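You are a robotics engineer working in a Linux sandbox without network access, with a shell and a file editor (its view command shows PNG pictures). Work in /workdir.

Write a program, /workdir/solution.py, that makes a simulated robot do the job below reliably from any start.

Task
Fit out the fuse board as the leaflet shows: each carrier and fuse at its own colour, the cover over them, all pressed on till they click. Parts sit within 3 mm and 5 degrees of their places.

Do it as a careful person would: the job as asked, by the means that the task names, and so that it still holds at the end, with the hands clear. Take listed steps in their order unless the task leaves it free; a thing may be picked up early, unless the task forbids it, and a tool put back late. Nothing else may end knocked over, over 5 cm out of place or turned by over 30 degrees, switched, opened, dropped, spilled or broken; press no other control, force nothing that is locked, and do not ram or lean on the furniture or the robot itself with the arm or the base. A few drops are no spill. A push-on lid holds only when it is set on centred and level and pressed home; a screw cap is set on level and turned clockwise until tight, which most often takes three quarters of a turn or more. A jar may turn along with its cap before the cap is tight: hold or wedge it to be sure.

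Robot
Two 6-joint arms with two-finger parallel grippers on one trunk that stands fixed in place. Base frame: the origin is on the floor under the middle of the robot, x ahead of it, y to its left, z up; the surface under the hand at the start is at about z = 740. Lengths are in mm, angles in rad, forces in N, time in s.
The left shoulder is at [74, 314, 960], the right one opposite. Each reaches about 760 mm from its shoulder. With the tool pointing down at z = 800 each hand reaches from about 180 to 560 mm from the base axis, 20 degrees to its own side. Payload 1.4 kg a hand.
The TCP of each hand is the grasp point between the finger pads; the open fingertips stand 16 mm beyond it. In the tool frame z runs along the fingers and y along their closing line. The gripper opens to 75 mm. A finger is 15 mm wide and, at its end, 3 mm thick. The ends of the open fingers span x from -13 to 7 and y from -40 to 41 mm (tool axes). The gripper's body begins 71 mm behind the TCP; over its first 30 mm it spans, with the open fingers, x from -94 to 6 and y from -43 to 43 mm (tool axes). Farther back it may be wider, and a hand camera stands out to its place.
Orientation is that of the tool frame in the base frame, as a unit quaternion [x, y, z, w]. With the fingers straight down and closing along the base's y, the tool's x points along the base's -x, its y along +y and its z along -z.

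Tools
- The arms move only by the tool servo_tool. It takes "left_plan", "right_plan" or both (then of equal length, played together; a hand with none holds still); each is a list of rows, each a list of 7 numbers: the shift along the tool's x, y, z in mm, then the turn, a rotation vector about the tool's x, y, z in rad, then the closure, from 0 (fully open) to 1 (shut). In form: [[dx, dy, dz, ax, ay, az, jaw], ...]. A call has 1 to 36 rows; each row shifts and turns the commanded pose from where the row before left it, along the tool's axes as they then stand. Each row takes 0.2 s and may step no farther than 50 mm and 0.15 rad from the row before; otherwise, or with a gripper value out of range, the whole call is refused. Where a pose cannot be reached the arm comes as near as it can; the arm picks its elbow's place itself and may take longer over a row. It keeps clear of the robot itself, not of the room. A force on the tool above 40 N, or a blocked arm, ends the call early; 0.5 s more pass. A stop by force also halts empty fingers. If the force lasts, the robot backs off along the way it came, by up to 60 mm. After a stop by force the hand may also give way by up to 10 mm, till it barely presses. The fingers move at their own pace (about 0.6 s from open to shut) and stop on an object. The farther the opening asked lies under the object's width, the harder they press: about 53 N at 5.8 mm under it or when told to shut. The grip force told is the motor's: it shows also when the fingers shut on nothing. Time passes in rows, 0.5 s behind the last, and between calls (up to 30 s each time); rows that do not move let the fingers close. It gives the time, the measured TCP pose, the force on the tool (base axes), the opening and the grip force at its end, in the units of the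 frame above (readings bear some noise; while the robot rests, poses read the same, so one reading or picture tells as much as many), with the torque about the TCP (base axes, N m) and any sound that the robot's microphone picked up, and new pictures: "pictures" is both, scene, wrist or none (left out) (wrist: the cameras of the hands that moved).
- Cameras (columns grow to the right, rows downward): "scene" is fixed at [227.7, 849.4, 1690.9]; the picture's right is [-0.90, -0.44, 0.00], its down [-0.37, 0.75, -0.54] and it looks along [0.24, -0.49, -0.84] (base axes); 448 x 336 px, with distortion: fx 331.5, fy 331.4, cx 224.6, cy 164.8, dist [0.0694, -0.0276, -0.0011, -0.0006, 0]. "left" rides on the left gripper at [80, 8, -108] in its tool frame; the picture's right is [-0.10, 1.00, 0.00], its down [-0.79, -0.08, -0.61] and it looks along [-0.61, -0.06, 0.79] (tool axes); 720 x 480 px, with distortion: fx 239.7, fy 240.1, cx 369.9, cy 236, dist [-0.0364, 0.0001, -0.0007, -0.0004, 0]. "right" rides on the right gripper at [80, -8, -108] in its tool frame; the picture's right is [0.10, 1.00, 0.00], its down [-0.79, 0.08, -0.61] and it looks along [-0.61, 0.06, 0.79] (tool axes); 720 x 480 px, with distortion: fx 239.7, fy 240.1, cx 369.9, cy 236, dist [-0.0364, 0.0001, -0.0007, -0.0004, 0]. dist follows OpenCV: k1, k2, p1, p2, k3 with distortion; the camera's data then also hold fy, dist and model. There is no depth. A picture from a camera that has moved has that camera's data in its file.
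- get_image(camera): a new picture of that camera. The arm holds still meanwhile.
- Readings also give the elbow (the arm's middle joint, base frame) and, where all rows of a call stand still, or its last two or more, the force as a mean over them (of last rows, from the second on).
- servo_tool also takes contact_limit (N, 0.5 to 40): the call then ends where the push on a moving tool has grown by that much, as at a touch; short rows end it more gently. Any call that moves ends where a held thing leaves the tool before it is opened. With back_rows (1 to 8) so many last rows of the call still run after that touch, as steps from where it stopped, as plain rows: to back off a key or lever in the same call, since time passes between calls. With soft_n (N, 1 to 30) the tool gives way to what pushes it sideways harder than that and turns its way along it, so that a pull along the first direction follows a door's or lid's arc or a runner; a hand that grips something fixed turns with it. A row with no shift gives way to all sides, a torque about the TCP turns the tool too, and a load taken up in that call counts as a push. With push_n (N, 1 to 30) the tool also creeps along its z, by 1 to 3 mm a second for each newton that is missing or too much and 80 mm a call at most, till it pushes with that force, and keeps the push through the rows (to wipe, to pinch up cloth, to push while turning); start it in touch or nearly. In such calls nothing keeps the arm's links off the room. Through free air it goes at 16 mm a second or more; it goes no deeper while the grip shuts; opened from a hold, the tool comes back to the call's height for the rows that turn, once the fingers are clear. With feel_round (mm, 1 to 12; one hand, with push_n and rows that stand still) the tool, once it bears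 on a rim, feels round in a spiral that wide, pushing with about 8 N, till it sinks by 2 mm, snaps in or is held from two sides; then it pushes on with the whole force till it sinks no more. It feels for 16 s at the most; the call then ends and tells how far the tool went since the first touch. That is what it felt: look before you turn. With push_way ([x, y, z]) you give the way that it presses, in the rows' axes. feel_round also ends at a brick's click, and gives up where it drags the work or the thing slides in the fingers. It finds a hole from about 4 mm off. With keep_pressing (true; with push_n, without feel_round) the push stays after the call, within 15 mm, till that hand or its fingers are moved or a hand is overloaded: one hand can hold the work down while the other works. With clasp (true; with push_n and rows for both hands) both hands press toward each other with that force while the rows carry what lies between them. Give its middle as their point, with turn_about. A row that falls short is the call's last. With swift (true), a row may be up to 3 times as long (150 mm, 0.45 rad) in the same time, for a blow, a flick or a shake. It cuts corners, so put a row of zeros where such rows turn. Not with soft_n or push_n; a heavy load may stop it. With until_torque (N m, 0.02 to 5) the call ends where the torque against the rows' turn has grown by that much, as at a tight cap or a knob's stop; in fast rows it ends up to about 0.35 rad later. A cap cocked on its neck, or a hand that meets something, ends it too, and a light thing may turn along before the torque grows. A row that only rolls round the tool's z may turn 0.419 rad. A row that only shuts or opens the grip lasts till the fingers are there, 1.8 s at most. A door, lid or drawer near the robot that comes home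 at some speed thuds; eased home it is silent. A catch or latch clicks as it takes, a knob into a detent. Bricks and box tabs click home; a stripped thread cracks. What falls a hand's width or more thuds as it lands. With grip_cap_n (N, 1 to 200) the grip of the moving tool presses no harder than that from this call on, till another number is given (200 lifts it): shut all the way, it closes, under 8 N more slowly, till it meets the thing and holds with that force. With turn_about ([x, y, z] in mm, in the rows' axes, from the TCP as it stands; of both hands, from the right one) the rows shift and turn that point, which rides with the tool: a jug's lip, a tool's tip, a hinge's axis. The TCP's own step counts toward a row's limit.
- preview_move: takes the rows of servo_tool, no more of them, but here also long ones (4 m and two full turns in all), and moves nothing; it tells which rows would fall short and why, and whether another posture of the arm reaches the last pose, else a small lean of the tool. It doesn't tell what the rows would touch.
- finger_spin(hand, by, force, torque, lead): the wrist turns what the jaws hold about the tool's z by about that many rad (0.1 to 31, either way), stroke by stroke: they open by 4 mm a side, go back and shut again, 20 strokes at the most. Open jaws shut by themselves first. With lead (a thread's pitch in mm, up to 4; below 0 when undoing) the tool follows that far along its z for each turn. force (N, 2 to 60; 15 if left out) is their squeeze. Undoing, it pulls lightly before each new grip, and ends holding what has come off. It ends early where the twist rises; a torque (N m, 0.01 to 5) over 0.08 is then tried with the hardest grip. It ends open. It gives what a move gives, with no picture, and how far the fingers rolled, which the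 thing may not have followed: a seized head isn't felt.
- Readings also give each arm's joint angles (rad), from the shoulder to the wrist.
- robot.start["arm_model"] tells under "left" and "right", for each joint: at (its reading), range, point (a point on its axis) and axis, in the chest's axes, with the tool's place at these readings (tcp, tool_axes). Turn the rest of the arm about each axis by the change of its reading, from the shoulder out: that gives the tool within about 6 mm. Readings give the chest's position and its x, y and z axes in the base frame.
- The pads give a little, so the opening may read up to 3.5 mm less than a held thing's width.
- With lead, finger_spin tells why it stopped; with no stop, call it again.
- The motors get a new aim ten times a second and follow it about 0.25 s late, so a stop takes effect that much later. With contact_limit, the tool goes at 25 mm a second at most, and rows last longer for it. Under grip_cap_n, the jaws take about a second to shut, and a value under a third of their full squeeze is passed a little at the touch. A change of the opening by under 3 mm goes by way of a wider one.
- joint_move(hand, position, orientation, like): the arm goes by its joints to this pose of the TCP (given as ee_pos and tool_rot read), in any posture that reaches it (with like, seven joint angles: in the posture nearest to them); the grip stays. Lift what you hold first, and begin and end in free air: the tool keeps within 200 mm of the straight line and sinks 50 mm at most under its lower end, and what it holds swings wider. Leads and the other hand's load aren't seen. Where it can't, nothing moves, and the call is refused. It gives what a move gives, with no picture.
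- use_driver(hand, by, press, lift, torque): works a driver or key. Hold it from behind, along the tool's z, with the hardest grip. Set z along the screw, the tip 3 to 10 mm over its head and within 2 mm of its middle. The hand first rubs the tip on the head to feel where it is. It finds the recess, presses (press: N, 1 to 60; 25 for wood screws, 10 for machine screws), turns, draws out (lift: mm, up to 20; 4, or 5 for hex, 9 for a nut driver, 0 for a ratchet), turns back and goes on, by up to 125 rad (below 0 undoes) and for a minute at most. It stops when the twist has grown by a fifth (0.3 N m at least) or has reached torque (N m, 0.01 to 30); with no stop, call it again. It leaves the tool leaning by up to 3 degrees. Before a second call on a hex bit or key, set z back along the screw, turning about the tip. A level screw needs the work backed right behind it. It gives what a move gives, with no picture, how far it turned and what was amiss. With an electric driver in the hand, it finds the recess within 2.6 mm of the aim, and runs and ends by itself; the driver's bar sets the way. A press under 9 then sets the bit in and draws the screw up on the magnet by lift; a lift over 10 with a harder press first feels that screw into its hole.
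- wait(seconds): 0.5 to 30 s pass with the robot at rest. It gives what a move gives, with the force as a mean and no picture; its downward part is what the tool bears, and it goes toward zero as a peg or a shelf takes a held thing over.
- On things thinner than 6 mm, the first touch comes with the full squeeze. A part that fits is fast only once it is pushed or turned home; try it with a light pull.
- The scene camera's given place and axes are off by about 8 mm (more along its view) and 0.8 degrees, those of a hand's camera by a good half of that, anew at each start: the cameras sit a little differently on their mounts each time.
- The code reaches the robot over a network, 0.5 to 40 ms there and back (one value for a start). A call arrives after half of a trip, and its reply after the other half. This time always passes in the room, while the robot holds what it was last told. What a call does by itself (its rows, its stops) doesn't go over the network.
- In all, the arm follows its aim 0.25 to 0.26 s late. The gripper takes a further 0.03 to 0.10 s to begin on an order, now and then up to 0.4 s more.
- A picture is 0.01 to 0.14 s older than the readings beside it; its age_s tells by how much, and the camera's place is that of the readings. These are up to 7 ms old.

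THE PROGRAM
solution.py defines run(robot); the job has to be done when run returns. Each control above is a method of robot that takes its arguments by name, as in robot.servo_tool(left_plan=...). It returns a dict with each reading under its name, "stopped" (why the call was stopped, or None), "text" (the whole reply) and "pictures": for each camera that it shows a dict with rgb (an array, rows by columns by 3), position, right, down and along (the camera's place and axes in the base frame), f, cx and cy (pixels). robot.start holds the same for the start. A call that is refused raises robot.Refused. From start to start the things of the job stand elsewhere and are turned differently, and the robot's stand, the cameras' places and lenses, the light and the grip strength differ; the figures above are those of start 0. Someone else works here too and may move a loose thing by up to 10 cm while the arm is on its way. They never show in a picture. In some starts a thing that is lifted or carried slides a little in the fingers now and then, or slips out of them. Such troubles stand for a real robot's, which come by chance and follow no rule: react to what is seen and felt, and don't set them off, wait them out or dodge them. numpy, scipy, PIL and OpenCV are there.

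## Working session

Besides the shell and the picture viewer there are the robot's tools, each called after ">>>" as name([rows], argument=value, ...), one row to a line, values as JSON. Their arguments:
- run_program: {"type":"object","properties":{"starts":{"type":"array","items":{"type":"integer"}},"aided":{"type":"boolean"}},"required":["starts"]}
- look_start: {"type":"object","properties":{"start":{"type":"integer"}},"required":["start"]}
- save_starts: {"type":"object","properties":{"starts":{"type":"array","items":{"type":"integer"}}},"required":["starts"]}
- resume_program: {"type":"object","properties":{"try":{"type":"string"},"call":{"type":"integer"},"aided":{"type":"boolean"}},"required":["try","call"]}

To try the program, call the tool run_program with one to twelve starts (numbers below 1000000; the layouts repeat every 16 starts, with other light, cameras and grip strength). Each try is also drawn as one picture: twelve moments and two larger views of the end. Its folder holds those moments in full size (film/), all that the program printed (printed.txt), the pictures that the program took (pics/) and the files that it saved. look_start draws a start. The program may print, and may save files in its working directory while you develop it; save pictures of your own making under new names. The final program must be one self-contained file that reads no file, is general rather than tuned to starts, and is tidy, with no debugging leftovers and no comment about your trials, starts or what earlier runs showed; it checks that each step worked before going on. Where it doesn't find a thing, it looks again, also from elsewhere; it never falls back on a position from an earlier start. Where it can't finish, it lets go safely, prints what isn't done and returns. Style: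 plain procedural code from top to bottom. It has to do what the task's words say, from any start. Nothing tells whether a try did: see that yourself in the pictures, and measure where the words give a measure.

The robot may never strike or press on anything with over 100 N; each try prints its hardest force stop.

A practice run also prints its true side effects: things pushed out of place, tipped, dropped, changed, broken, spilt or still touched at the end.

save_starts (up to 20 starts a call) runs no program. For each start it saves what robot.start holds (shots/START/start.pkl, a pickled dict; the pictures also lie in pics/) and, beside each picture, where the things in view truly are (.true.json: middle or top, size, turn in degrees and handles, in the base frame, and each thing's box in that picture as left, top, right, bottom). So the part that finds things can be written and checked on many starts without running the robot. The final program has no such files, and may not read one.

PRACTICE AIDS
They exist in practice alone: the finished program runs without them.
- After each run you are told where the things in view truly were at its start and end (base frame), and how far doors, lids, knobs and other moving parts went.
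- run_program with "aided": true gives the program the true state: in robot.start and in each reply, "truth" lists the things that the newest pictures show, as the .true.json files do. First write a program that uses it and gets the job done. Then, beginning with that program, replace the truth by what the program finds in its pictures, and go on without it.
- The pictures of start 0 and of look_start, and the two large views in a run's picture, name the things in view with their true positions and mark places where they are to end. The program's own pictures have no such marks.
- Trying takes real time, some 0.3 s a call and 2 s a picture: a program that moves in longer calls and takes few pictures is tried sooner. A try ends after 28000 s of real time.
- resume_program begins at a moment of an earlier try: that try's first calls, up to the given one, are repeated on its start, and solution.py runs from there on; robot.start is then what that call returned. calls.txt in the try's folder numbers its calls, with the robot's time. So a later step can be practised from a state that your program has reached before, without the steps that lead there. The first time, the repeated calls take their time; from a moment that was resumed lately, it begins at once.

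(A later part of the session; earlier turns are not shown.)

>>> run_program(starts=[112,113,114,115,117,121,122,123,125,127], aided=true)

```text
start 112: the program ran to its end; ended at 831 s after 407 calls; force stops 0; side effects: none; picture: runs/042_start112/film.png
truly, at the start (base frame, mm): slate fuse board middle [442.0, 283.0, 758.0], turned 15.0 degrees; green fuse carrier middle [414.0, 485.0, 769.0], turned -101.0 degrees; green fuse middle [354.0, -16.0, 757.0], turned -85.0 degrees; yellow fuse carrier middle [340.0, 657.0, 761.0], turned 56.0 degrees; yellow fuse middle [532.0, -21.0, 747.0], turned 67.0 degrees; red fuse carrier middle [451.0, 423.0, 769.0], turned -92.0 degrees; red fuse middle [342.0, 131.0, 747.0], turned -51.0 degrees; blue fuse carrier middle [496.0, 540.0, 769.0], turned -96.0 degrees; blue fuse middle [359.0, -64.0, 757.0], turned -85.0 degrees; clear fuse cover middle [604.0, -140.0, 783.0], turned -22.0 degrees; carrier holder middle [454.0, 513.0, 751.0], turned -92.0 degrees; fuse holder middle [357.0, -41.0, 747.0], turned -85.0 degrees
truly, at the end (base frame, mm): slate fuse board middle [442.0, 283.0, 758.0], turned 15.0 degrees; green fuse carrier middle [361.0, 271.0, 784.0], turned -165.0 degrees; green fuse middle [361.0, 272.0, 804.0], turned -165.0 degrees; yellow fuse carrier middle [413.0, 285.0, 784.0], turned 15.0 degrees; yellow fuse middle [413.0, 285.0, 804.0], turned 15.0 degrees; red fuse carrier middle [466.0, 299.0, 784.0], turned -165.0 degrees; red fuse middle [466.0, 299.0, 804.0], turned -165.0 degrees; blue fuse carrier middle [518.0, 314.0, 784.0], turned -165.0 degrees; blue fuse middle [518.0, 313.0, 804.0], turned -165.0 degrees; clear fuse cover middle [439.0, 292.0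, 802.0], turned 15.0 degrees; carrier holder middle [454.0, 512.0, 751.0], turned -92.0 degrees

start 113: the program ran to its end; ended at 930 s after 491 calls; force stops 0; side effects: none; picture: runs/042_start113/film.png
truly, at the start (base frame, mm): slate fuse board middle [511.0, 257.0, 758.0], turned 26.0 degrees; green fuse carrier middle [481.0, 576.0, 769.0], turned -77.0 degrees; green fuse middle [347.0, 30.0, 747.0], turned -86.0 degrees; yellow fuse carrier middle [635.0, 566.0, 761.0], turned -117.0 degrees; yellow fuse middle [407.0, -113.0, 747.0], turned 95.0 degrees; red fuse carrier middle [562.0, 438.0, 761.0], turned 80.0 degrees; red fuse middle [368.0, 81.0, 747.0], turned 51.0 degrees; blue fuse carrier middle [468.0, 634.0, 769.0], turned -77.0 degrees; blue fuse middle [472.0, 1.0, 757.0], turned -95.0 degrees; clear fuse cover middle [618.0, 14.0, 783.0], turned -79.0 degrees; carrier holder middle [475.0, 605.0, 751.0], turned -77.0 degrees
truly, at the end (base frame, mm): slate fuse board middle [509.0, 258.0, 758.0], turned 25.0 degrees; green fuse carrier middle [432.0, 232.0, 784.0], turned -155.0 degrees; green fuse middle [432.0, 232.0, 804.0], turned -155.0 degrees; yellow fuse carrier middle [481.0, 255.0, 784.0], turned -155.0 degrees; yellow fuse middle [481.0, 254.0, 804.0], turned 25.0 degrees; red fuse carrier middle [530.0, 278.0, 784.0], turned 25.0 degrees; red fuse middle [529.0, 279.0, 804.0], turned 25.0 degrees; blue fuse carrier middle [579.0, 301.0, 784.0], turned -155.0 degrees; blue fuse middle [579.0, 301.0, 804.0], turned -155.0 degrees; clear fuse cover middle [505.0, 267.0, 802.0], turned -154.0 degrees

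start 114: the program ran to its end; ended at 1039 s after 537 calls; force stops 0; side effects: none; picture: runs/042_start114/film.png
truly, at the start (base frame, mm): slate fuse board middle [560.0, 152.0, 758.0], turned -89.0 degrees; green fuse carrier middle [594.0, 446.0, 769.0], turned -95.0 degrees; green fuse middle [515.0, -105.0, 757.0], turned -90.0 degrees; yellow fuse carrier middle [465.0, 459.0, 761.0], turned 127.0 degrees; yellow fuse middle [427.0, -252.0, 747.0], turned -93.0 degrees; red fuse carrier middle [554.0, 376.0, 769.0], turned -140.0 degrees; red fuse middle [428.0, 87.0, 747.0], turned 42.0 degrees; blue fuse carrier middle [598.0, 506.0, 769.0], turned -95.0 degrees; blue fuse middle [421.0, -191.0, 747.0], turned -81.0 degrees; clear fuse cover middle [644.0, -210.0, 783.0], turned -101.0 degrees; fuse holder middle [515.0, -130.0, 747.0], turned -90.0 degrees; carrier holder middle [596.0, 476.0, 751.0], turned -95.0 degrees
truly, at the end (base frame, mm): slate fuse board middle [560.0, 152.0, 758.0], turned -89.0 degrees; green fuse carrier middle [567.0, 233.0, 784.0], turned -89.0 degrees; green fuse middle [566.0, 233.0, 804.0], turned 91.0 degrees; yellow fuse carrier middle [568.0, 179.0, 784.0], turned 91.0 degrees; yellow fuse middle [567.0, 179.0, 804.0], turned 91.0 degrees; red fuse carrier middle [570.0, 125.0, 784.0], turned -89.0 degrees; red fuse middle [569.0, 125.0, 804.0], turned 91.0 degrees; blue fuse carrier middle [570.0, 71.0, 784.0], turned -89.0 degrees; blue fuse middle [570.0, 71.0, 804.0], turned 91.0 degrees; clear fuse cover middle [569.0, 152.0, 802.0], turned -89.0 degrees

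start 115: the program ran to its end; ended at 584 s after 205 calls; force stops 0; side effects: none; picture: runs/042_start115/film.png
truly, at the start (base frame, mm): slate fuse board middle [651.0, 199.0, 758.0], turned 106.0 degrees; green fuse carrier middle [454.0, 439.0, 769.0], turned -104.0 degrees; green fuse middle [449.0, 14.0, 747.0], turned -170.0 degrees; yellow fuse carrier middle [747.0, 580.0, 761.0], turned 105.0 degrees; yellow fuse middle [425.0, -143.0, 747.0], turned -16.0 degrees; red fuse carrier middle [440.0, 381.0, 769.0], turned -104.0 degrees; red fuse middle [444.0, 100.0, 747.0], turned -78.0 degrees; blue fuse carrier middle [666.0, 383.0, 761.0], turned 70.0 degrees; blue fuse middle [515.0, -103.0, 757.0], turned -90.0 degrees; clear fuse cover middle [685.0, -175.0, 783.0], turned 29.0 degrees; fuse holder middle [515.0, -80.0, 747.0], turned -90.0 degrees; carrier holder middle [462.0, 468.0, 751.0], turned -104.0 degrees
truly, at the end (base frame, mm): slate fuse board middle [651.0, 199.0, 758.0], turned 106.0 degrees; green fuse carrier middle [664.0, 119.0, 784.0], turned -74.0 degrees; green fuse middle [449.0, 14.0, 747.0], turned -170.0 degrees; yellow fuse carrier middle [725.0, 667.0, 753.0], turned -140.0 degrees; yellow fuse middle [425.0, -143.0, 747.0], turned -16.0 degrees; red fuse middle [444.0, 100.0, 747.0], turned -78.0 degrees; blue fuse carrier middle [666.0, 383.0, 761.0], turned 70.0 degrees; blue fuse middle [515.0, -103.0, 757.0], turned -90.0 degrees; clear fuse cover middle [685.0, -175.0, 783.0], turned 29.0 degrees; leaflet middle [875.0, 266.0, 873.0], turned -93.0 degrees
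yellow carrier: no grasp is within reach; looking again
yellow carrier: no grasp is within reach; looking again
yellow carrier: no grasp is within reach; looking again
yellow carrier: no grasp is within reach; looking again
yellow carrier: no grasp is within reach; looking again

start 117: the program ran to its end; ended at 1341 s after 654 calls; force stops 0; side effects: none; picture: runs/042_start117/film.png
truly, at the start (base frame, mm): slate fuse board middle [552.0, 182.0, 758.0], turned -42.0 degrees; green fuse carrier middle [513.0, 481.0, 769.0], turned -78.0 degrees; green fuse middle [429.0, -100.0, 747.0], turned 179.0 degrees; yellow fuse carrier middle [442.0, 642.0, 753.0], turned 132.0 degrees; yellow fuse middle [382.0, -246.0, 747.0], turned -47.0 degrees; red fuse carrier middle [571.0, 352.0, 761.0], turned -104.0 degrees; red fuse middle [464.0, 4.0, 747.0], turned 94.0 degrees; blue fuse carrier middle [501.0, 540.0, 769.0], turned -78.0 degrees; blue fuse middle [501.0, -161.0, 757.0], turned -97.0 degrees; clear fuse cover middle [692.0, -147.0, 783.0], turned 145.0 degrees; fuse holder middle [504.0, -137.0, 747.0], turned -97.0 degrees; carrier holder middle [507.0, 510.0, 751.0], turned -78.0 degrees
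truly, at the end (base frame, mm): slate fuse board middle [547.0, 172.0, 758.0], turned -47.0 degrees; green fuse carrier middle [499.0, 237.0, 784.0], turned -47.0 degrees; green fuse middle [498.0, 236.0, 804.0], turned -47.0 degrees; yellow fuse carrier middle [535.0, 198.0, 784.0], turned 133.0 degrees; yellow fuse middle [536.0, 198.0, 804.0], turned -47.0 degrees; red fuse carrier middle [572.0, 159.0, 784.0], turned -47.0 degrees; red fuse middle [572.0, 159.0, 804.0], turned 133.0 degrees; blue fuse carrier middle [609.0, 119.0, 785.0], turned 133.0 degrees; blue fuse middle [607.0, 117.0, 805.0], turned 132.0 degrees; clear fuse cover middle [390.0, 52.0, 783.0], turned 98.0 degrees
cover: a pose is out of reach; looking again

start 121: the program ran to its end; ended at 1043 s after 668 calls; force stops 0; side effects: none; picture: runs/042_start121/film.png
truly, at the start (base frame, mm): slate fuse board middle [391.0, 194.0, 758.0], turned 46.0 degrees; green fuse carrier middle [493.0, 464.0, 769.0], turned -107.0 degrees; green fuse middle [258.0, -54.0, 747.0], turned -79.0 degrees; yellow fuse carrier middle [444.0, 599.0, 753.0], turned -176.0 degrees; yellow fuse middle [269.0, -222.0, 747.0], turned 98.0 degrees; red fuse carrier middle [476.0, 406.0, 769.0], turned -107.0 degrees; red fuse middle [240.0, 2.0, 747.0], turned 175.0 degrees; blue fuse carrier middle [510.0, 521.0, 769.0], turned -107.0 degrees; blue fuse middle [267.0, -157.0, 747.0], turned -149.0 degrees; clear fuse cover middle [467.0, -133.0, 783.0], turned -90.0 degrees; fuse holder middle [365.0, -80.0, 747.0], turned -90.0 degrees; carrier holder middle [501.0, 493.0, 751.0], turned -107.0 degrees
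truly, at the end (base frame, mm): slate fuse board middle [391.0, 194.0, 758.0], turned 46.0 degrees; green fuse carrier middle [493.0, 464.0, 769.0], turned -107.0 degrees; green fuse middle [258.0, -54.0, 747.0], turned -79.0 degrees; yellow fuse carrier middle [357.0, 448.0, 753.0], turned 91.0 degrees; yellow fuse middle [269.0, -222.0, 747.0], turned 98.0 degrees; red fuse carrier middle [403.0, 220.0, 784.0], turned -134.0 degrees; red fuse middle [240.0, 2.0, 747.0], turned 175.0 degrees; blue fuse carrier middle [441.0, 259.0, 784.0], turned -134.0 degrees; blue fuse middle [267.0, -157.0, 747.0], turned -149.0 degrees; clear fuse cover middle [467.0, -133.0, 783.0], turned -90.0 degrees; fuse holder middle [365.0, -80.0, 747.0], turned -90.0 degrees
yellow carrier: it did not click home; looking again
yellow carrier: the fingers did not close on it squarely; looking again

start 122: the program ran to its end; ended at 1086 s after 630 calls; force stops 0; side effects: none; picture: runs/042_start122/film.png
truly, at the start (base frame, mm): slate fuse board middle [516.0, 269.0, 758.0], turned -6.0 degrees; green fuse carrier middle [430.0, 493.0, 761.0], turned 2.0 degrees; green fuse middle [437.0, 72.0, 747.0], turned 119.0 degrees; yellow fuse carrier middle [644.0, 755.0, 761.0], turned 63.0 degrees; yellow fuse middle [504.0, -124.0, 747.0], turned 130.0 degrees; red fuse carrier middle [499.0, 474.0, 761.0], turned 86.0 degrees; red fuse middle [436.0, 128.0, 747.0], turned -57.0 degrees; blue fuse carrier middle [637.0, 533.0, 769.0], turned -70.0 degrees; blue fuse middle [420.0, -52.0, 747.0], turned 102.0 degrees; clear fuse cover middle [673.0, 51.0, 783.0], turned 80.0 degrees
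truly, at the end (base frame, mm): slate fuse board middle [516.0, 269.0, 758.0], turned -6.0 degrees; green fuse carrier middle [430.0, 493.0, 761.0], turned 2.0 degrees; green fuse middle [437.0, 72.0, 747.0], turned 119.0 degrees; yellow fuse carrier middle [656.0, 778.0, 753.0], turned -117.0 degrees; yellow fuse middle [504.0, -124.0, 747.0], turned 130.0 degrees; red fuse carrier middle [544.0, 275.0, 784.0], turned 174.0 degrees; red fuse middle [436.0, 128.0, 747.0], turned -57.0 degrees; blue fuse carrier middle [598.0, 270.0, 784.0], turned 174.0 degrees; blue fuse middle [420.0, -52.0, 747.0], turned 102.0 degrees; clear fuse cover middle [673.0, 51.0, 783.0], turned 80.0 degrees
blue carrier: it slipped out of the fingers; looking again
yellow carrier: the fingers did not close on it squarely; looking again

start 123: the program ran to its end; ended at 1178 s after 710 calls; force stops 0; side effects: none; picture: runs/042_start123/film.png
truly, at the start (base frame, mm): slate fuse board middle [499.0, 252.0, 758.0], turned -95.0 degrees; green fuse carrier middle [489.0, 518.0, 769.0], turned -112.0 degrees; green fuse middle [554.0, -7.0, 747.0], turned -132.0 degrees; yellow fuse carrier middle [576.0, 674.0, 753.0], turned -113.0 degrees; yellow fuse middle [371.0, -77.0, 747.0], turned 71.0 degrees; red fuse carrier middle [466.0, 463.0, 769.0], turned -112.0 degrees; red fuse middle [360.0, 125.0, 747.0], turned -10.0 degrees; blue fuse carrier middle [511.0, 574.0, 769.0], turned -112.0 degrees; blue fuse middle [400.0, 8.0, 747.0], turned -30.0 degrees; clear fuse cover middle [725.0, -5.0, 783.0], turned -98.0 degrees; carrier holder middle [500.0, 546.0, 751.0], turned -112.0 degrees
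truly, at the end (base frame, mm): slate fuse board middle [499.0, 252.0, 758.0], turned -95.0 degrees; green fuse carrier middle [515.0, 332.0, 784.0], turned -95.0 degrees; green fuse middle [554.0, -7.0, 747.0], turned -132.0 degrees; yellow fuse carrier middle [409.0, 556.0, 753.0], turned -31.0 degrees; yellow fuse middle [371.0, -77.0, 747.0], turned 71.0 degrees; red fuse carrier middle [505.0, 225.0, 784.0], turned -95.0 degrees; red fuse middle [360.0, 125.0, 747.0], turned -10.0 degrees; blue fuse carrier middle [500.0, 171.0, 784.0], turned -95.0 degrees; blue fuse middle [400.0, 8.0, 747.0], turned -30.0 degrees; clear fuse cover middle [725.0, -5.0, 783.0], turned -98.0 degrees
red carrier: it slipped out of the fingers; looking again
yellow carrier: it sits askew between the fingers; looking again
yellow carrier: it slipped out of the fingers; looking again
yellow carrier: it did not click home; looking again

start 125: the program ran to its end; ended at 1024 s after 626 calls; force stops 0; side effects: none; picture: runs/042_start125/film.png
truly, at the start (base frame, mm): slate fuse board middle [570.0, 157.0, 758.0], turned -168.0 degrees; green fuse carrier middle [477.0, 407.0, 769.0], turned -86.0 degrees; green fuse middle [517.0, -53.0, 757.0], turned -89.0 degrees; yellow fuse carrier middle [619.0, 630.0, 761.0], turned 159.0 degrees; yellow fuse middle [422.0, -109.0, 747.0], turned -123.0 degrees; red fuse carrier middle [481.0, 347.0, 769.0], turned -86.0 degrees; red fuse middle [432.0, 14.0, 747.0], turned -178.0 degrees; blue fuse carrier middle [429.0, 459.0, 768.0], turned 103.0 degrees; blue fuse middle [517.0, -101.0, 757.0], turned -89.0 degrees; clear fuse cover middle [662.0, -169.0, 783.0], turned 66.0 degrees; carrier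 holder middle [475.0, 437.0, 751.0], turned -86.0 degrees; fuse holder middle [517.0, -77.0, 747.0], turned -89.0 degrees
truly, at the end (base frame, mm): slate fuse board middle [570.0, 157.0, 758.0], turned -168.0 degrees; green fuse carrier middle [652.0, 165.0, 784.0], turned -168.0 degrees; green fuse middle [517.0, -53.0, 757.0], turned -89.0 degrees; yellow fuse carrier middle [599.0, 153.0, 784.0], turned 12.0 degrees; yellow fuse middle [422.0, -109.0, 747.0], turned -123.0 degrees; red fuse carrier middle [435.0, 271.0, 761.0], turned -119.0 degrees; red fuse middle [432.0, 14.0, 747.0], turned -178.0 degrees; blue fuse carrier middle [429.0, 459.0, 768.0], turned 103.0 degrees; blue fuse middle [517.0, -101.0, 757.0], turned -89.0 degrees; clear fuse cover middle [662.0, -169.0, 783.0], turned 66.0 degrees; carrier holder middle [475.0, 437.0, 751.0], turned -86.0 degrees; fuse holder middle [517.0, -77.0, 747.0], turned -89.0 degrees; leaflet middle [850.0, 243.0, 873.0], turned -94.0 degrees
red carrier: it did not click home; looking again

start 127: the program ran to its end; ended at 1045 s after 651 calls; force stops 0; side effects: none; picture: runs/042_start127/film.png
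truly, at the start (base frame, mm): slate fuse board middle [434.0, 273.0, 758.0], turned -170.0 degrees; green fuse carrier middle [409.0, 490.0, 769.0], turned -84.0 degrees; green fuse middle [302.0, -38.0, 757.0], turned -67.0 degrees; yellow fuse carrier middle [508.0, 601.0, 761.0], turned -4.0 degrees; yellow fuse middle [339.0, -126.0, 757.0], turned -67.0 degrees; red fuse carrier middle [512.0, 431.0, 761.0], turned 159.0 degrees; red fuse middle [478.0, 105.0, 747.0], turned -54.0 degrees; blue fuse carrier middle [403.0, 550.0, 769.0], turned -84.0 degrees; blue fuse middle [321.0, -82.0, 757.0], turned -67.0 degrees; clear fuse cover middle [628.0, -34.0, 783.0], turned 134.0 degrees; fuse holder middle [312.0, -60.0, 747.0], turned -67.0 degrees; carrier holder middle [406.0, 520.0, 751.0], turned -84.0 degrees
truly, at the end (base frame, mm): slate fuse board middle [434.0, 272.0, 758.0], turned -170.0 degrees; green fuse carrier middle [515.0, 276.0, 784.0], turned -170.0 degrees; green fuse middle [515.0, 277.0, 804.0], turned 10.0 degrees; yellow fuse carrier middle [462.0, 268.0, 784.0], turned -170.0 degrees; yellow fuse middle [339.0, -126.0, 757.0], turned -67.0 degrees; red fuse carrier middle [409.0, 259.0, 784.0], turned 10.0 degrees; red fuse middle [478.0, 105.0, 747.0], turned -54.0 degrees; blue fuse carrier middle [356.0, 249.0, 785.0], turned -170.0 degrees; blue fuse middle [321.0, -82.0, 757.0], turned -67.0 degrees; clear fuse cover middle [628.0, -34.0, 783.0], turned 134.0 degrees; leaflet middle [702.0, 331.0, 873.0], turned -93.0 degrees; carrier holder middle [406.0, 520.0, 751.0], turned -84.0 degrees; fuse holder middle [312.0, -60.0, 747.0], turned -67.0 degrees
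red carrier: it did not click home; looking again
```

```bash
cd /workdir; python3 brief.py '042*'
```

```text
--- 042_start112
39/18 bca L18: L-7.8 *
73/29 rca L12: L-7.1 *
103/40 yca L6: L-8.7 *
131/51 gca L6: L-7.4 *
162/62 bfu L12: L-1.3(-2,-0.3,7) L-0.4(0.2,0.2,6) *
210/80 rfu L12: L-0.2(0.3,0.3,5) *
244/91 yfu L30: L0.(1.3,0.2,6) p P S-0.5 L0.3(0.3,0.5,6) *
290/110 gfu L6: L-1.3(-0.8,-0.1,6) *
325/124 cover R24 relay:
354/131 cover L12: SW L-15.9 * end real 1102 cpu 60
--- 042_start113
39/18 bca L18: L-7. *
75/31 rca L18: L-6.5 *
109/44 yca L-18: L4.1(-1.7,-1.9,15) L0.(-1.7,0.4,15) L-7.1 p P p P L-13.7 *
227/78 gca L12: L-4.3 *
259/89 bfu L18: L0.1(0.1,0.6,6) *
305/103 rfu L12: L1.1(0.2,0.5,7) *
335/114 yfu L24: L0.6(2.6,0.4,6) L0.7(3.9,0.9,6) L0.8(3.5,-0,6) L0.6(1.7,0.8,6) *
396/139 gfu L6: L0.5(0.5,0.2,6) *
426/152 cover L42 relay:
451/160 cover L12: <snap> SW L-18. end real 1286 cpu 68
--- 042_start114
39/18 bca L24: L-6.9 *
79/33 rca L18: L-6.6 *
115/46 yca L18: L-6.5 *
151/59 gca L24: L-6.8 *
182/69 bfu R6 relay:
203/75 bfu L18: L1.(1.1,-0.2,6) L0.3(0.1,-0.2,6) *
245/92 rfu L18: L0.7(1,-0.2,6) L-0.1(-1,-0.2,6) *
284/108 yfu R6 relay:
305/114 yfu L18: L0.8(1,-0.2,6) L-0.1(-1,-0.1,6) *
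354/131 gfu R12 relay:
375/137 gfu L18: L0.9(-0.1,-0.2,6) L0.1(-1.1,-0.1,6) *
422/154 cover R54: SW SW SW L0.2(1.1,-1.5,19) SW SW SW L0.2(1.1,-1.5,18) SW <snap> SW L-17.9 end real 1483 cpu 77
--- 042_start115
39/18 gca L48: L2.1(5,0.1,14) L-6.7 * !!106/38 no grasp is within reach lg -/0.0 -/0.1 -/0.1 -/2.6 !!132/49 no grasp is within reach lg -/0.0 -/0.1 -/0.3 -/3.9 !!156/58 no grasp is within reach lg -/0.0 -/0.1 -/0.1 -/3.1 !!181/68 no grasp is within reach lg -/0.0 -/0.1 -/0.3 -/3.9 !!205/77 no grasp is within reach end real 741 cpu 137
--- 042_start117
42/21 bca L36 w68: g0.14 L0.4(-0.6,-2.6,14) L-8. *
104/40 rca L18 relay: lg 0/0.0 0/0.0 0/0.0 0/-1.1
133/48 rca L-24: L-7.8 *
163/58 yca L84 w68 relay T90: g0.39 lg 90/-0.0 90/0.2 90/0.3 90/3.8
192/65 yca L84 w68 relay T90: lg 90/-0.0 90/0.4 90/0.1 90/1.6
217/72 yca L54 w68 relay T90: g0.35 lg 1/0.0 0/0.4 0/0.1 0/0.8
243/81 yca L18: L1.5(1.8,-0.7,14) L-8.2 *
294/97 gca L12: L-7.8 *
329/108 bfu R18 relay:
352/115 bfu L6: L0.3(1.8,-0.3,6) *
398/128 rfu L12: L-0.1(1.1,0.2,6) *
432/139 yfu R12 relay:
456/147 yfu L12: L0.8(1.9,0.7,6) L-0.2(0.4,-0.6,6) *
496/161 gfu L24: L1.7(2.5,-0.2,7) L0.2(-1.7,0,7) *
542/176 cover R48 relay:
569/185 cover L18: SW SW SW SW L-0.7(1.3,1.1,18) SW L-8.2 p <t hand): the arm was blocked> P !!630/207 a pose is out of reach end real 1729 cpu 133
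--- 042_start121
39/18 bca L18: L-6.2 *
77/30 rca L12: L-6.1 *
106/40 yca L-42 w68 T90: L-1.8(0.1,-1,6) L-0.4(0.1,-1,5) L-0.5(0.1,-1,5) L-0.3(0.1,-1,5) L-1.(0.9,-0.3,5) L-0.1(0.9,-0.3,5) L-0.(0.9,-0.3,5) L0.6(0.9,-0.3,6) L0.3(0.9,-0.3,5) L0.3(0.9,-0.3,5) !!548/130 it did not click home lg 4/0.0 90/-0.3 90/-0.4 90/-1.8
582/139 yca L84 w68 relay T91: lg 90/0.0 90/-0.1 90/-0.4 90/-5.0
614/147 yca L54 w68 relay T90: !!649/151 the fingers did not clos lg 110/0.0 90/-0.1 90/-0.3 90/-5.7 end real 1494 cpu 95
--- 042_start122
40/19 bca L36 relay: S1.5 lg 1/-0.0 0/-0.1 0/0.0 0/-0.6
68/26 bca L18 w68: <the held thing left the tool> !!83/31 it slipped out of the fi lg -/0.0 -/-0.0 -/-0.0 -/1.2
109/42 bca L-1 w29 PINCH T180: g0.54 lg 179/0.0 -/-1.2 -/-1.2 -/3.0
161/49 bca L0 w29 PINCH T180: lg 135/-0.0 131/-0.2 117/-0.5 90/2.5
194/55 bca L90 w68 relay T89: S1.5 lg 89/-0.0 90/0.6 90/0.5 90/4.5
249/65 bca L54 w68 relay T90: lg 3/-0.0 0/1.0 0/1.1 0/2.1
309/74 bca L18 w68: L-0.7(-0.5,-4.6,14) L0.9(-3.7,-3,15) L-0.9(-0.7,-2.6,14) L0.1(-0.9,-1.6,14) L0.5(-3,0.1,14) L-8.6 *
503/122 rca L6: L-8.2 *
571/137 yca L32 w29 PINCH: !!610/141 the fingers did not clos lg -/0.0 -/1.0 -/1.0 -/-0.5 end real 1381 cpu 92
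--- 042_start123
40/19 bca L18: L-6.3 *
71/29 gca L12: L-6.4 *
102/40 rca L12: <the held thing left the tool> !!114/44 it slipped out of the fi lg 0/0.0 0/0.0 0/0.0 0/0.7
138/53 rca L12: L-7.1 *
168/62 yca L-48 w68 relay T90: g0.27 g0.22 !!191/68 it sits askew between th <the held thing left the tool> !!193/68 it slipped out of the fi lg -/0.0 -/0.0 -/-0.1 -/1.0
217/77 yca L-42 w68 T90: g0.37 L1.2(-4,1.6,9) L-0.2(-3.9,0.6,9) L-1.1(-3.8,-0.4,8) L2.4(-3.6,-2.4,10) L5.5(-6.8,-0.7,16) L0.3(-9.8,-0.9,16) L0.4(-9.9,0.1,16) L0.5(-9.9,0.1,16) L0.2(-8.9,0.2,16) L0.2(-9.8,-0.9,16) !!682/174 it did not click home lg 3/0.0 90/0.7 90/0.5 90/0.1 end real 1757 cpu 114
--- 042_start125
40/19 gca L42 w68: g0.00 g0.37 L2.(3.3,8.3,14) L-7.7 *
116/38 yca L-36: g0.31 g0.33 L7.9(-1,1.6,10) L5.6(-3,-3.1,16) L-0.1(-3.4,0.1,15) L0.2(-2.6,-1.1,16) L0.7(-1.8,-2.3,16) L0.9(-2.6,-1.1,16) L-6.9 p <t hand): the arm was blocked> P S-2. g0.53 p <t hand): the arm was blocked> P L-12.3 *
272/101 rca L24: L2.8(-0.4,-2.5,14) L0.1(-1.2,-1.3,14) L0.4(-4.2,-5.8,14) L0.1(-3,0.1,14) L0.2(-3.2,-0.9,14) S0.5 L-0.5(-2.6,-3.1,14) L0.2(-4,-4.8,14) L0.2(-4.8,-3.7,15) L0.1(-5,-4.6,14) L-0.1(-3.4,-1.9,14) !!480/165 it did not click home lg 3/0.0 4/0.6 17/0.8 90/0.1
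514/175 rca L-84 w68 relay T90: lg 90/0.0 90/1.5 90/2.4 90/3.4
568/183 rca L-42 w68 relay T90: g0.09 g0.43 lg 3/0.0 0/-2.7 0/-2.5 0/-4.7 end real 1497 cpu 81
--- 042_start127
39/18 gca L6: L-5.1 *
70/29 yca L18: L3.8(3.6,1.2,14) L-4.8 *
124/45 rca L6: L-3.4(0.9,-0.2,8) L-2.4(0.9,-0.2,6) L-0.5(0.9,-0.2,6) L-0.5(0.9,-0.2,6) L-0.6(0.9,-0.2,6) L-0.5(0.9,-0.2,6) L-0.7(0.9,-0.2,6) L0.1(0.9,-0.2,6) L0.1(-0.1,-0.1,6) L-0.(-0.1,-0.1,6) !!516/123 it did not click home lg 1/-0.0 0/-0.0 0/-0.1 0/0.1
550/134 rca L6: L-8.3 *
587/145 bca L6: L-4.7 *
618/155 gfu L-6: L-1.3(0.4,0.4,6) * end real 1543 cpu 88
```

```bash
cd /workdir; ls; wc -l p/*.py; cat build.py; cat ed.py
```

```text
V.pkl
V2.pkl
boards.pkl
boards2.pkl
brief.py
build.py
cal
dev.py
dev.txt
e1.py
e2.py
e3.py
e4.py
e5.py
e6.py
e7.py
e8.py
e9.py
ed.py
fing.pkl
lay.py
layouts.pkl
lm.py
mont.py
p
pics
runs
shots
show.sh
sight.pkl
solution.py
src
start0
t1.py
t10.py
t11.py
t12.py
t13.py
t14.py
t15.py
t2.py
t20.py
t21.py
t22.py
t23.py
t24.py
t25.py
t26.py
t27.py
t28.py
t29.py
t3.py
t30.py
t31.py
t32.py
t33.py
t34.py
t35.py
t36.py
t37.py
t38.py
t39.py
t4.py
t40.py
t41.py
t42.py
t43.py
t44.py
t45.py
t46.py
t47.py
t48.py
t49.py
t5.py
t50.py
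t51.py
t52.py
t53.py
t54.py
t55.py
t56.py
t57.py
t58.py
t59.py
t6.py
t60.py
t61.py
t62.py
t63.py
t64.py
t65.py
t66.py
t67.py
t68.py
t69.py
t7.py
t70.py
t71.py
t72.py
t8.py
t9.py
v
worlds.pkl
   26 p/01_head.py
   87 p/02_geom.py
   94 p/03_kin.py
  110 p/04_move.py
  171 p/05_cam.py
  117 p/06_board.py
  190 p/07_parts.py
  161 p/08_scene.py
  157 p/09_plan.py
  152 p/10_look.py
  298 p/11_act.py
   90 p/12_run.py
 1653 total
import sys,glob,re,base64,zlib
o=dict(a.split('=') for a in sys.argv[1:] if '=' in a)
s=''.join(open(f).read() for f in sorted(glob.glob('/workdir/p/*.py')))
if 'final' in sys.argv:
    s=''.join(l.replace('#F ','') for l in s.splitlines(True) if not l.rstrip().endswith('#D'))
    s=re.sub(r'\n+(# -{20})',r'\n\n\n\1',s)
else:
    s+=open('/workdir/src/debug.py').read()+'\nMAX_PARTS=%s; MAX_TROUBLE=%s; RESUME=None; ONLY=%r; MAX_CALLS=%s\n'%(o.get('parts',99),o.get('trouble',6),o.get('only'),o.get('calls',900))
    if 'ck' in o: s+='RESUME=%r; RESUME_CALL=%s\n'%(base64.b64encode(zlib.compress(open(o['ck'],'rb').read())),re.findall(r'ck(\d+)',o['ck'])[0])
    if 'at' in o:
        import pickle
        r,c=o['at'].split(':'); v=[v for v in pickle.load(open('/workdir/runs/%s/views.pkl'%r,'rb')) if v.call==int(c)][0]
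        s+='RESUME=%r; RESUME_CALL=%s\n'%(base64.b64encode(zlib.compress(pickle.dumps(v.world))),c)
    if 'exp' in o: s+=open(o['exp']).read()
open('/workdir/solution.py','w').write(s); compile(s,'solution.py','exec'); print(len(s.splitlines()),'lines')
import glob
def rep(old,new):
    hits=[(f,open(f).read()) for f in sorted(glob.glob('/workdir/p/*.py'))+['/workdir/src/debug.py']]
    hits=[(f,s) for f,s in hits if old in s]
    assert len(hits)==1 and hits[0][1].count(old)==1,(len(hits),old[:70])
    open(hits[0][0],'w').write(hits[0][1].replace(old,new))
def fun(name,new):
    "replace a whole top-level function"
    import re
    for f in sorted(glob.glob('/workdir/p/*.py')):
        s=open(f).read(); m=re.search(r'^def %s\(.*?(?=\n\n\n|\n*\Z)'%name,s,re.S|re.M)
        if m: open(f,'w').write((s[:m.start()]+new.strip('\n')+s[m.end():]) if new else s[:m.start()]+s[m.end():].lstrip('\n')); return
    assert 0,name
```

```bash
cd /workdir; cat p/01*.py p/02*.py p/03*.py p/04*.py
```

```text
"""Fit out the fuse board: four carriers, then four fuses, then the cover.

Lengths are in mm and angles in rad. Poses are 4 x 4 matrices in a frame that is the robot's base
frame raised to the table top. The readings of the arms are a few degrees off, so both arms are
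first calibrated on the board; every grasp and every insertion is then guided by the hand cameras.
"""
import itertools
from types import SimpleNamespace

import cv2
import numpy as np
from scipy.linalg import block_diag
from scipy.optimize import least_squares
from scipy.spatial import ConvexHull
from scipy.spatial.transform import Rotation

X, Y, Z = np.eye(3)
CORNERS = np.array(list(itertools.product((-1.0, 1.0), repeat=3)))
TABLE_HEIGHT = 740.0
COLOURS = ("green", "yellow", "red", "blue")


class Trouble(Exception):
    """A step did not work out."""


# ---------------------------------------------------------------- poses

def pose(shift=(0, 0, 0), turn=(0, 0, 0)):
    """Pose from a shift and a rotation vector; both may be stacked."""
    shift, turn = np.broadcast_arrays(np.asarray(shift, float), np.asarray(turn, float))
    T = np.zeros(shift.shape[:-1] + (4, 4))
    T[..., :3, :3] = Rotation.from_rotvec(turn.reshape(-1, 3).copy()).as_matrix().reshape(T[..., :3, :3].shape)
    T[..., :3, 3] = shift
    T[..., 3, 3] = 1
    return T


def as_vector(T):
    """Shift and rotation vector of a pose."""
    turn = Rotation.from_matrix(T[..., :3, :3].reshape(-1, 3, 3)).as_rotvec()
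    return np.concatenate([T[..., :3, 3], turn.reshape(T.shape[:-2] + (3,))], -1)


def inverse(T):
    U = T.copy()
    U[..., :3, :3] = np.swapaxes(T[..., :3, :3], -1, -2)
    U[..., :3, 3:] = -U[..., :3, :3] @ T[..., :3, 3:]
    return U


def apply(T, points):
    """Rows of points carried by a pose, or by each of a stack of poses."""
    return np.asarray(points, float) @ np.swapaxes(T[..., :3, :3], -1, -2) + T[..., None, :3, 3]


def between(A, B, share):
    """The poses at the given shares of the straight way from A to B."""
    step = np.multiply.outer(share, as_vector(inverse(A) @ B))
    return A @ pose(step[..., :3], step[..., 3:])


def raised(T, height):
    return pose(np.multiply.outer(height, Z)) @ T


def backed(T, way):
    """A tool pose drawn back as steeply upward as it can go in the plane of its pads."""
    return T @ pose(unit(T[..., 2, :3] * [1, 0, 1]) * way)


def levelled(T, height):
    return pose([*T[:2, 3], height], Z * np.arctan2(T[1, 0], T[0, 0]))


def length(vectors):
    return np.linalg.norm(vectors, axis=-1)


def unit(vectors):
    return vectors / np.maximum(length(vectors), 1e-9)[..., None]


def grid(xs, ys, height, spacing):
    x, y = np.meshgrid(np.arange(*xs, spacing), np.arange(*ys, spacing))
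    return np.stack([x, y, np.full(x.shape, height)], -1).astype(float)


def box(T, low, high):
    """A box, given by two corners in the frame T, as (pose of its middle, half sizes)."""
    return T @ pose(np.add(low, high) / 2), np.subtract(high, low) / 2


def distance(points, boxes):
    """Distance of points from the nearest box; negative inside."""
    nearest = np.full(points.shape[:-1], 1e3)
    for T, half in boxes:
        beyond = abs((points - T[:3, 3]) @ T[:3, :3]) - half
        nearest = np.minimum(nearest, length(np.maximum(beyond, 0)) + np.minimum(beyond.max(-1), 0))
    return nearest


def behind(points, eye, boxes):
    """Which points the boxes hide from the eye."""
    hidden = np.zeros(len(points), bool)
    for T, half in boxes:
        start = apply(inverse(T), points)
        way = apply(inverse(T), [eye]) - start + 1e-9
        near, far = np.sort([(-half - start) / way, (half - start) / way], axis=0)
        hidden |= (far.min(1) > np.maximum(near.max(1), 0)) & (near.max(1) < 1)
    return hidden


# ---------------------------------------------------------------- arm model

SHOULDER = np.array([60.0, 300.0, 0.0])          # of the left arm, from the chest
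LINKS = np.array([(0, 0, 0), (20, 0, 0), (0, 0, 264), (-60, 0, 245), (0, 0, 73.9), (0, 0, 0), (44, 0, 166.4)])
AXES = np.array([Z, Y, Y, Y, X, Z])
LOWEST = np.array([-1.5, -0.9, 0.27, -1.5, -1.5, -2.02])
HIGHEST = np.array([1.5, 2.02, 2.9, 1.5, 1.5, 2.02])
STRETCHED = 0.77                                   # with the elbow straighter than this, fine steps go astray
DROOP = np.array([0, 2, 1.5, 10, 0, 0]) * 1e-5     # unread give of the joints, rad per mm of lever


def forward(q):
    """Tool pose relative to the shoulder."""
    T = np.eye(4)
    for i in range(6):
        T = T @ pose(LINKS[i], np.multiply.outer(q[..., i], AXES[i]))
    return T @ pose(LINKS[6])


def backward(T):
    """Elbow-up joints for tool poses relative to the shoulder; NaN beyond the arm's length."""
    wrist = T[..., :3, 3] - T[..., :3, :3] @ LINKS[6]
    swing = np.arctan2(wrist[..., 1], wrist[..., 0])
    outward = np.cos(swing) * T[..., 0, 2] + np.sin(swing) * T[..., 1, 2]
    across = np.cos(swing)[..., None] * T[..., 1, :3] - np.sin(swing)[..., None] * T[..., 0, :3]
    pitch = np.arctan2(outward, T[..., 2, 2]) % (2 * np.pi)
    out = length(wrist[..., :2]) - LINKS[1, 0] - LINKS[4, 2] * np.sin(pitch)
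    up = wrist[..., 2] - LINKS[4, 2] * np.cos(pitch)
    upper, fore = length(LINKS[2:4])
    with np.errstate(invalid="ignore"):
        bend = np.arccos((out ** 2 + up ** 2 - upper ** 2 - fore ** 2) / (2 * upper * fore))
    shoulder = np.arctan2(out, up) - np.arctan2(fore * np.sin(bend), upper + fore * np.cos(bend))
    elbow = bend - np.arctan2(LINKS[3, 0], LINKS[3, 2])
    return np.stack([swing, shoulder, elbow, pitch - shoulder - elbow, -np.arcsin(np.clip(across[..., 2], -1, 1)),
                     np.arctan2(across[..., 0], across[..., 1])], -1)


def levers(q):
    """How far out the weight lies that each joint bears."""
    out = np.sin(np.cumsum(q[..., 1:4], -1) - [0, 0.24, 0]) * [528, 252, 110]
    return out @ np.tril(np.ones((3, 3))) @ np.eye(6)[1:4]


def tool_at(arm, q):
    """Where the tool truly is at these joint readings."""
    return arm.base @ forward(q + arm.zero + DROOP * levers(q))


def joints_for(arm, T):
    """The joint readings at which the tool truly is at T."""
    q = backward(inverse(arm.base) @ T) - arm.zero
    return q - DROOP * levers(q)


def slack(q):
    """How far the joints are from their nearest stop; negative where out of reach."""
    return np.nan_to_num(np.minimum(q - LOWEST, HIGHEST - q).min(-1), nan=-1.0)


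def jacobian(arm, q, point):
    """Shift of a point that rides with the tool, and turn of the tool, for each joint."""
    T, columns = arm.base, []
    for link, axis, angle in zip(LINKS, AXES, q + arm.zero):
        T = T @ pose(link, axis * angle)
        columns.append(np.r_[np.cross(T[:3, :3] @ axis, point - T[:3, 3]), T[:3, :3] @ axis])
    return np.array(columns).T


def read_pose(arm):
    turn = Rotation.from_quat(arm.reply[arm.name + "_tool_rot"]).as_rotvec()
    return pose(arm.reply[arm.name + "_ee_pos"] - arm.shoulder, turn)


def take_readings(arm, reply):
    """Store a reply; the coarse joint readings are refined with the finer TCP reading."""
    arm.reply, arm.gap = reply, reply[arm.name + "_finger_gap"]
    arm.clicks += any(sound in str(reply.get("heard")) for sound in ("snap", "click"))
    j = reply[arm.name + "_joint angles"]
    q = np.array([j[0], j[1], j[3], j[4], j[5] - np.pi / 2, j[6]]) * [-arm.side, 1, 1, 1, -arm.side, -arm.side]
    places = forward(q + np.vstack([np.zeros(6), np.eye(6) * 1e-4]))[:, :3, 3]
    rates = (places[1:] - places[0]) / 1e-4
    arm.q = q + rates @ np.linalg.solve(rates.T @ rates + 1e3 * np.eye(3), read_pose(arm)[:3, 3] - places[0])


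def new_arm(robot, name, side):
    arm = SimpleNamespace(robot=robot, name=name, side=side, zero=np.zeros(6), mount=None, jaw=0.0, clicks=0,
                          balance=np.ones(3, np.float32), load=None, adrift=False, parked=False)
    arm.shoulder = np.round(robot.start["chest position"]) + SHOULDER * [1, side, 1]
    arm.base = pose(arm.shoulder - TABLE_HEIGHT * Z)
    take_readings(arm, robot.start)
    arm.command, arm.aim, arm.stickiness = read_pose(arm), arm.q, np.zeros((2, 6))
    return arm



# ---------------------------------------------------------------- driving the soft joints

FRICTION = np.array([9, 4, 4, 12, 14, 14]) * 1e-3         # lead of the command at which an unloaded joint slips
FRICTION_RISE = np.array([0, 4.1, 4, 9, 0, 0]) * 1e-5     # and what each mm of lever adds to it
SAG = np.array([0, -5, -3, 0, 0, 0]) * 1e-3               # lead that makes up for uncompensated weight
STIFFNESS = np.array([80, 80, 80, 10, 10, 10]) * 1e3      # N mm / rad


def regain_command(arm):
    """After the robot has changed the commanded pose by itself, set that to the pose which it reads."""
    position, orientation, like = (list(arm.reply[arm.name + key]) for key in ("_ee_pos", "_tool_rot", "_joint angles"))
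    try:
        reply = arm.robot.joint_move(hand=arm.name, position=position, orientation=orientation, like=like)
        arm.command, arm.aim, arm.adrift = read_pose(arm), arm.q, False
        take_readings(arm, reply)
    except arm.robot.Refused:
        arm.adrift = True
    if arm.adrift: dbg('ADRIFT')  #D


def play(arm, commands, gap=None, picture=False):
    """Lead the command through these joint values, a row each. False if the robot stopped early."""
    if gap is not None:
        arm.jaw = float(np.clip(1 - gap / 75, 0, 1))
    rows = []
    for T in forward(np.array(commands) + SAG):
        parts = 2
        while parts > 1:
            step = as_vector(inverse(arm.command) @ T)
            parts = np.ceil(max(length(step[:3]) / 49, length(step[3:]) / 0.147, 1))
            row = np.r_[np.round(step[:3] / parts, 1), np.round(step[3:] / parts, 3), arm.jaw]
            arm.command = arm.command @ pose(row[:3], row[3:6])
            rows.append(row.tolist())
    arm.aim = commands[-1]
    while rows:
        plan, rows = rows[:36], rows[36:]
        reply = arm.robot.servo_tool(**{arm.name + "_plan": plan}, pictures="wrist" if picture and not rows else "none")
        take_readings(arm, reply)
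        if reply["stopped"]:
            arm.command, arm.aim = read_pose(arm), arm.q
            return False
        arm.adrift |= "out of reach" in reply["text"]
        if "out of reach" in reply["text"]: note('short',arm)  #D
    if arm.adrift and not picture:
        regain_command(arm)
    return True


def lead(arm, q, step):
    """How far the command has to be ahead of each joint for it to move this way."""
    return np.sign(step) * (FRICTION + FRICTION_RISE * abs(levers(q)) + np.where(step > 0, *arm.stickiness))


def follow(arm, path, **options):
    """Move along joint values, with the command ahead by just the friction."""
    steps = np.diff(np.vstack([arm.q, path]), axis=0)
    leads = lead(arm, path, steps) * np.clip(abs(steps) * len(path) / 0.004, 0, 1)
    ahead = path + leads
    return play(arm, [arm.q + 0.8 * leads[0], *ahead, ahead[-1], path[-1] + 0.5 * leads[-1]], **options)


def glide(arm, T, pace=8.0, **options):
    """Move the tool straight to T at so many mm a row."""
    now = tool_at(arm, arm.q)
    step = as_vector(inverse(now) @ T)
    count = int(max(length(step[:3]), length(step[3:]) * 200) / pace) + 2
    path = joints_for(arm, between(now, T, np.arange(1, count + 1) / count))
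    if slack(path[-1]) < -0.02:
        raise Trouble("a pose is out of reach")
    return follow(arm, path[slack(path) >= -0.02], **options)


def nudge(arm, step, **options):
    """A short pulse beyond the friction: steps finer than those of a joint that sticks and slips."""
    before = arm.q
    pulse = before + lead(arm, before, step) + 1.2 * step
    play(arm, [pulse, pulse, before + step], **options)
    dbg('      nudge',step*1000,(arm.q-before)*1000,lead(arm,before,step)*1000)  #D
    missing = np.clip((step - (arm.q - before)) * np.sign(step), -0.003, 0.003)
    arm.stickiness = np.clip(arm.stickiness + 0.5 * missing * [step > 0, step < 0], -0.008, 0.008)


def settle(arm, T, point, tolerance, span=30, height=0.15, rounds=6):
    """Nudge until a point of the tool is within tolerance of where it is at T, with little twist."""
    for _ in range(rounds):
        now = tool_at(arm, arm.q)
        place = apply(now, [point])[0]
        rates = jacobian(arm, arm.q, place)
        weights = np.diag([1, 1, height, span / 2, span / 2, span])
        weights[:2, 2] = -rates[:2, 1] / rates[2, 1]
        miss, rates = weights @ np.r_[apply(T, [point])[0] - place, as_vector(T @ inverse(now))[3:]], weights @ rates
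        if length(miss) < tolerance or arm.q[2] < STRETCHED:
            return True
        choices = []
        for used in itertools.product((0, 1), repeat=6):
            step = np.linalg.lstsq(rates * used, miss, rcond=None)[0] * used
            scatter = (np.array([1.5, 2.5, 2.5, 1.2, 1.2, 1.5]) / 1000 + 0.15 * abs(step)) * used
            choices.append((np.square(miss - rates @ step).sum() + np.square(rates * scatter).sum(), step))
        nudge(arm, min(choices[1:], key=lambda choice: choice[0])[1])
    return False


def push(arm, point, force):
    """Press down at a point of the tool for a moment, by asking each joint for its share of the torque."""
    torque = -force * jacobian(arm, arm.q, apply(tool_at(arm, arm.q), [point])[0])[2]
    shares = (0.2, 0.4, 0.6, 0.8, 1, 1, 1, 1, 1, 0.7, 0.4, 0.1)
    play(arm, arm.q + np.outer(shares, torque / STIFFNESS) + lead(arm, arm.q, torque) * [0, 1, 0, 0, 0, 0])
    if force>10: note('push %d'%force,arm)  #D
```

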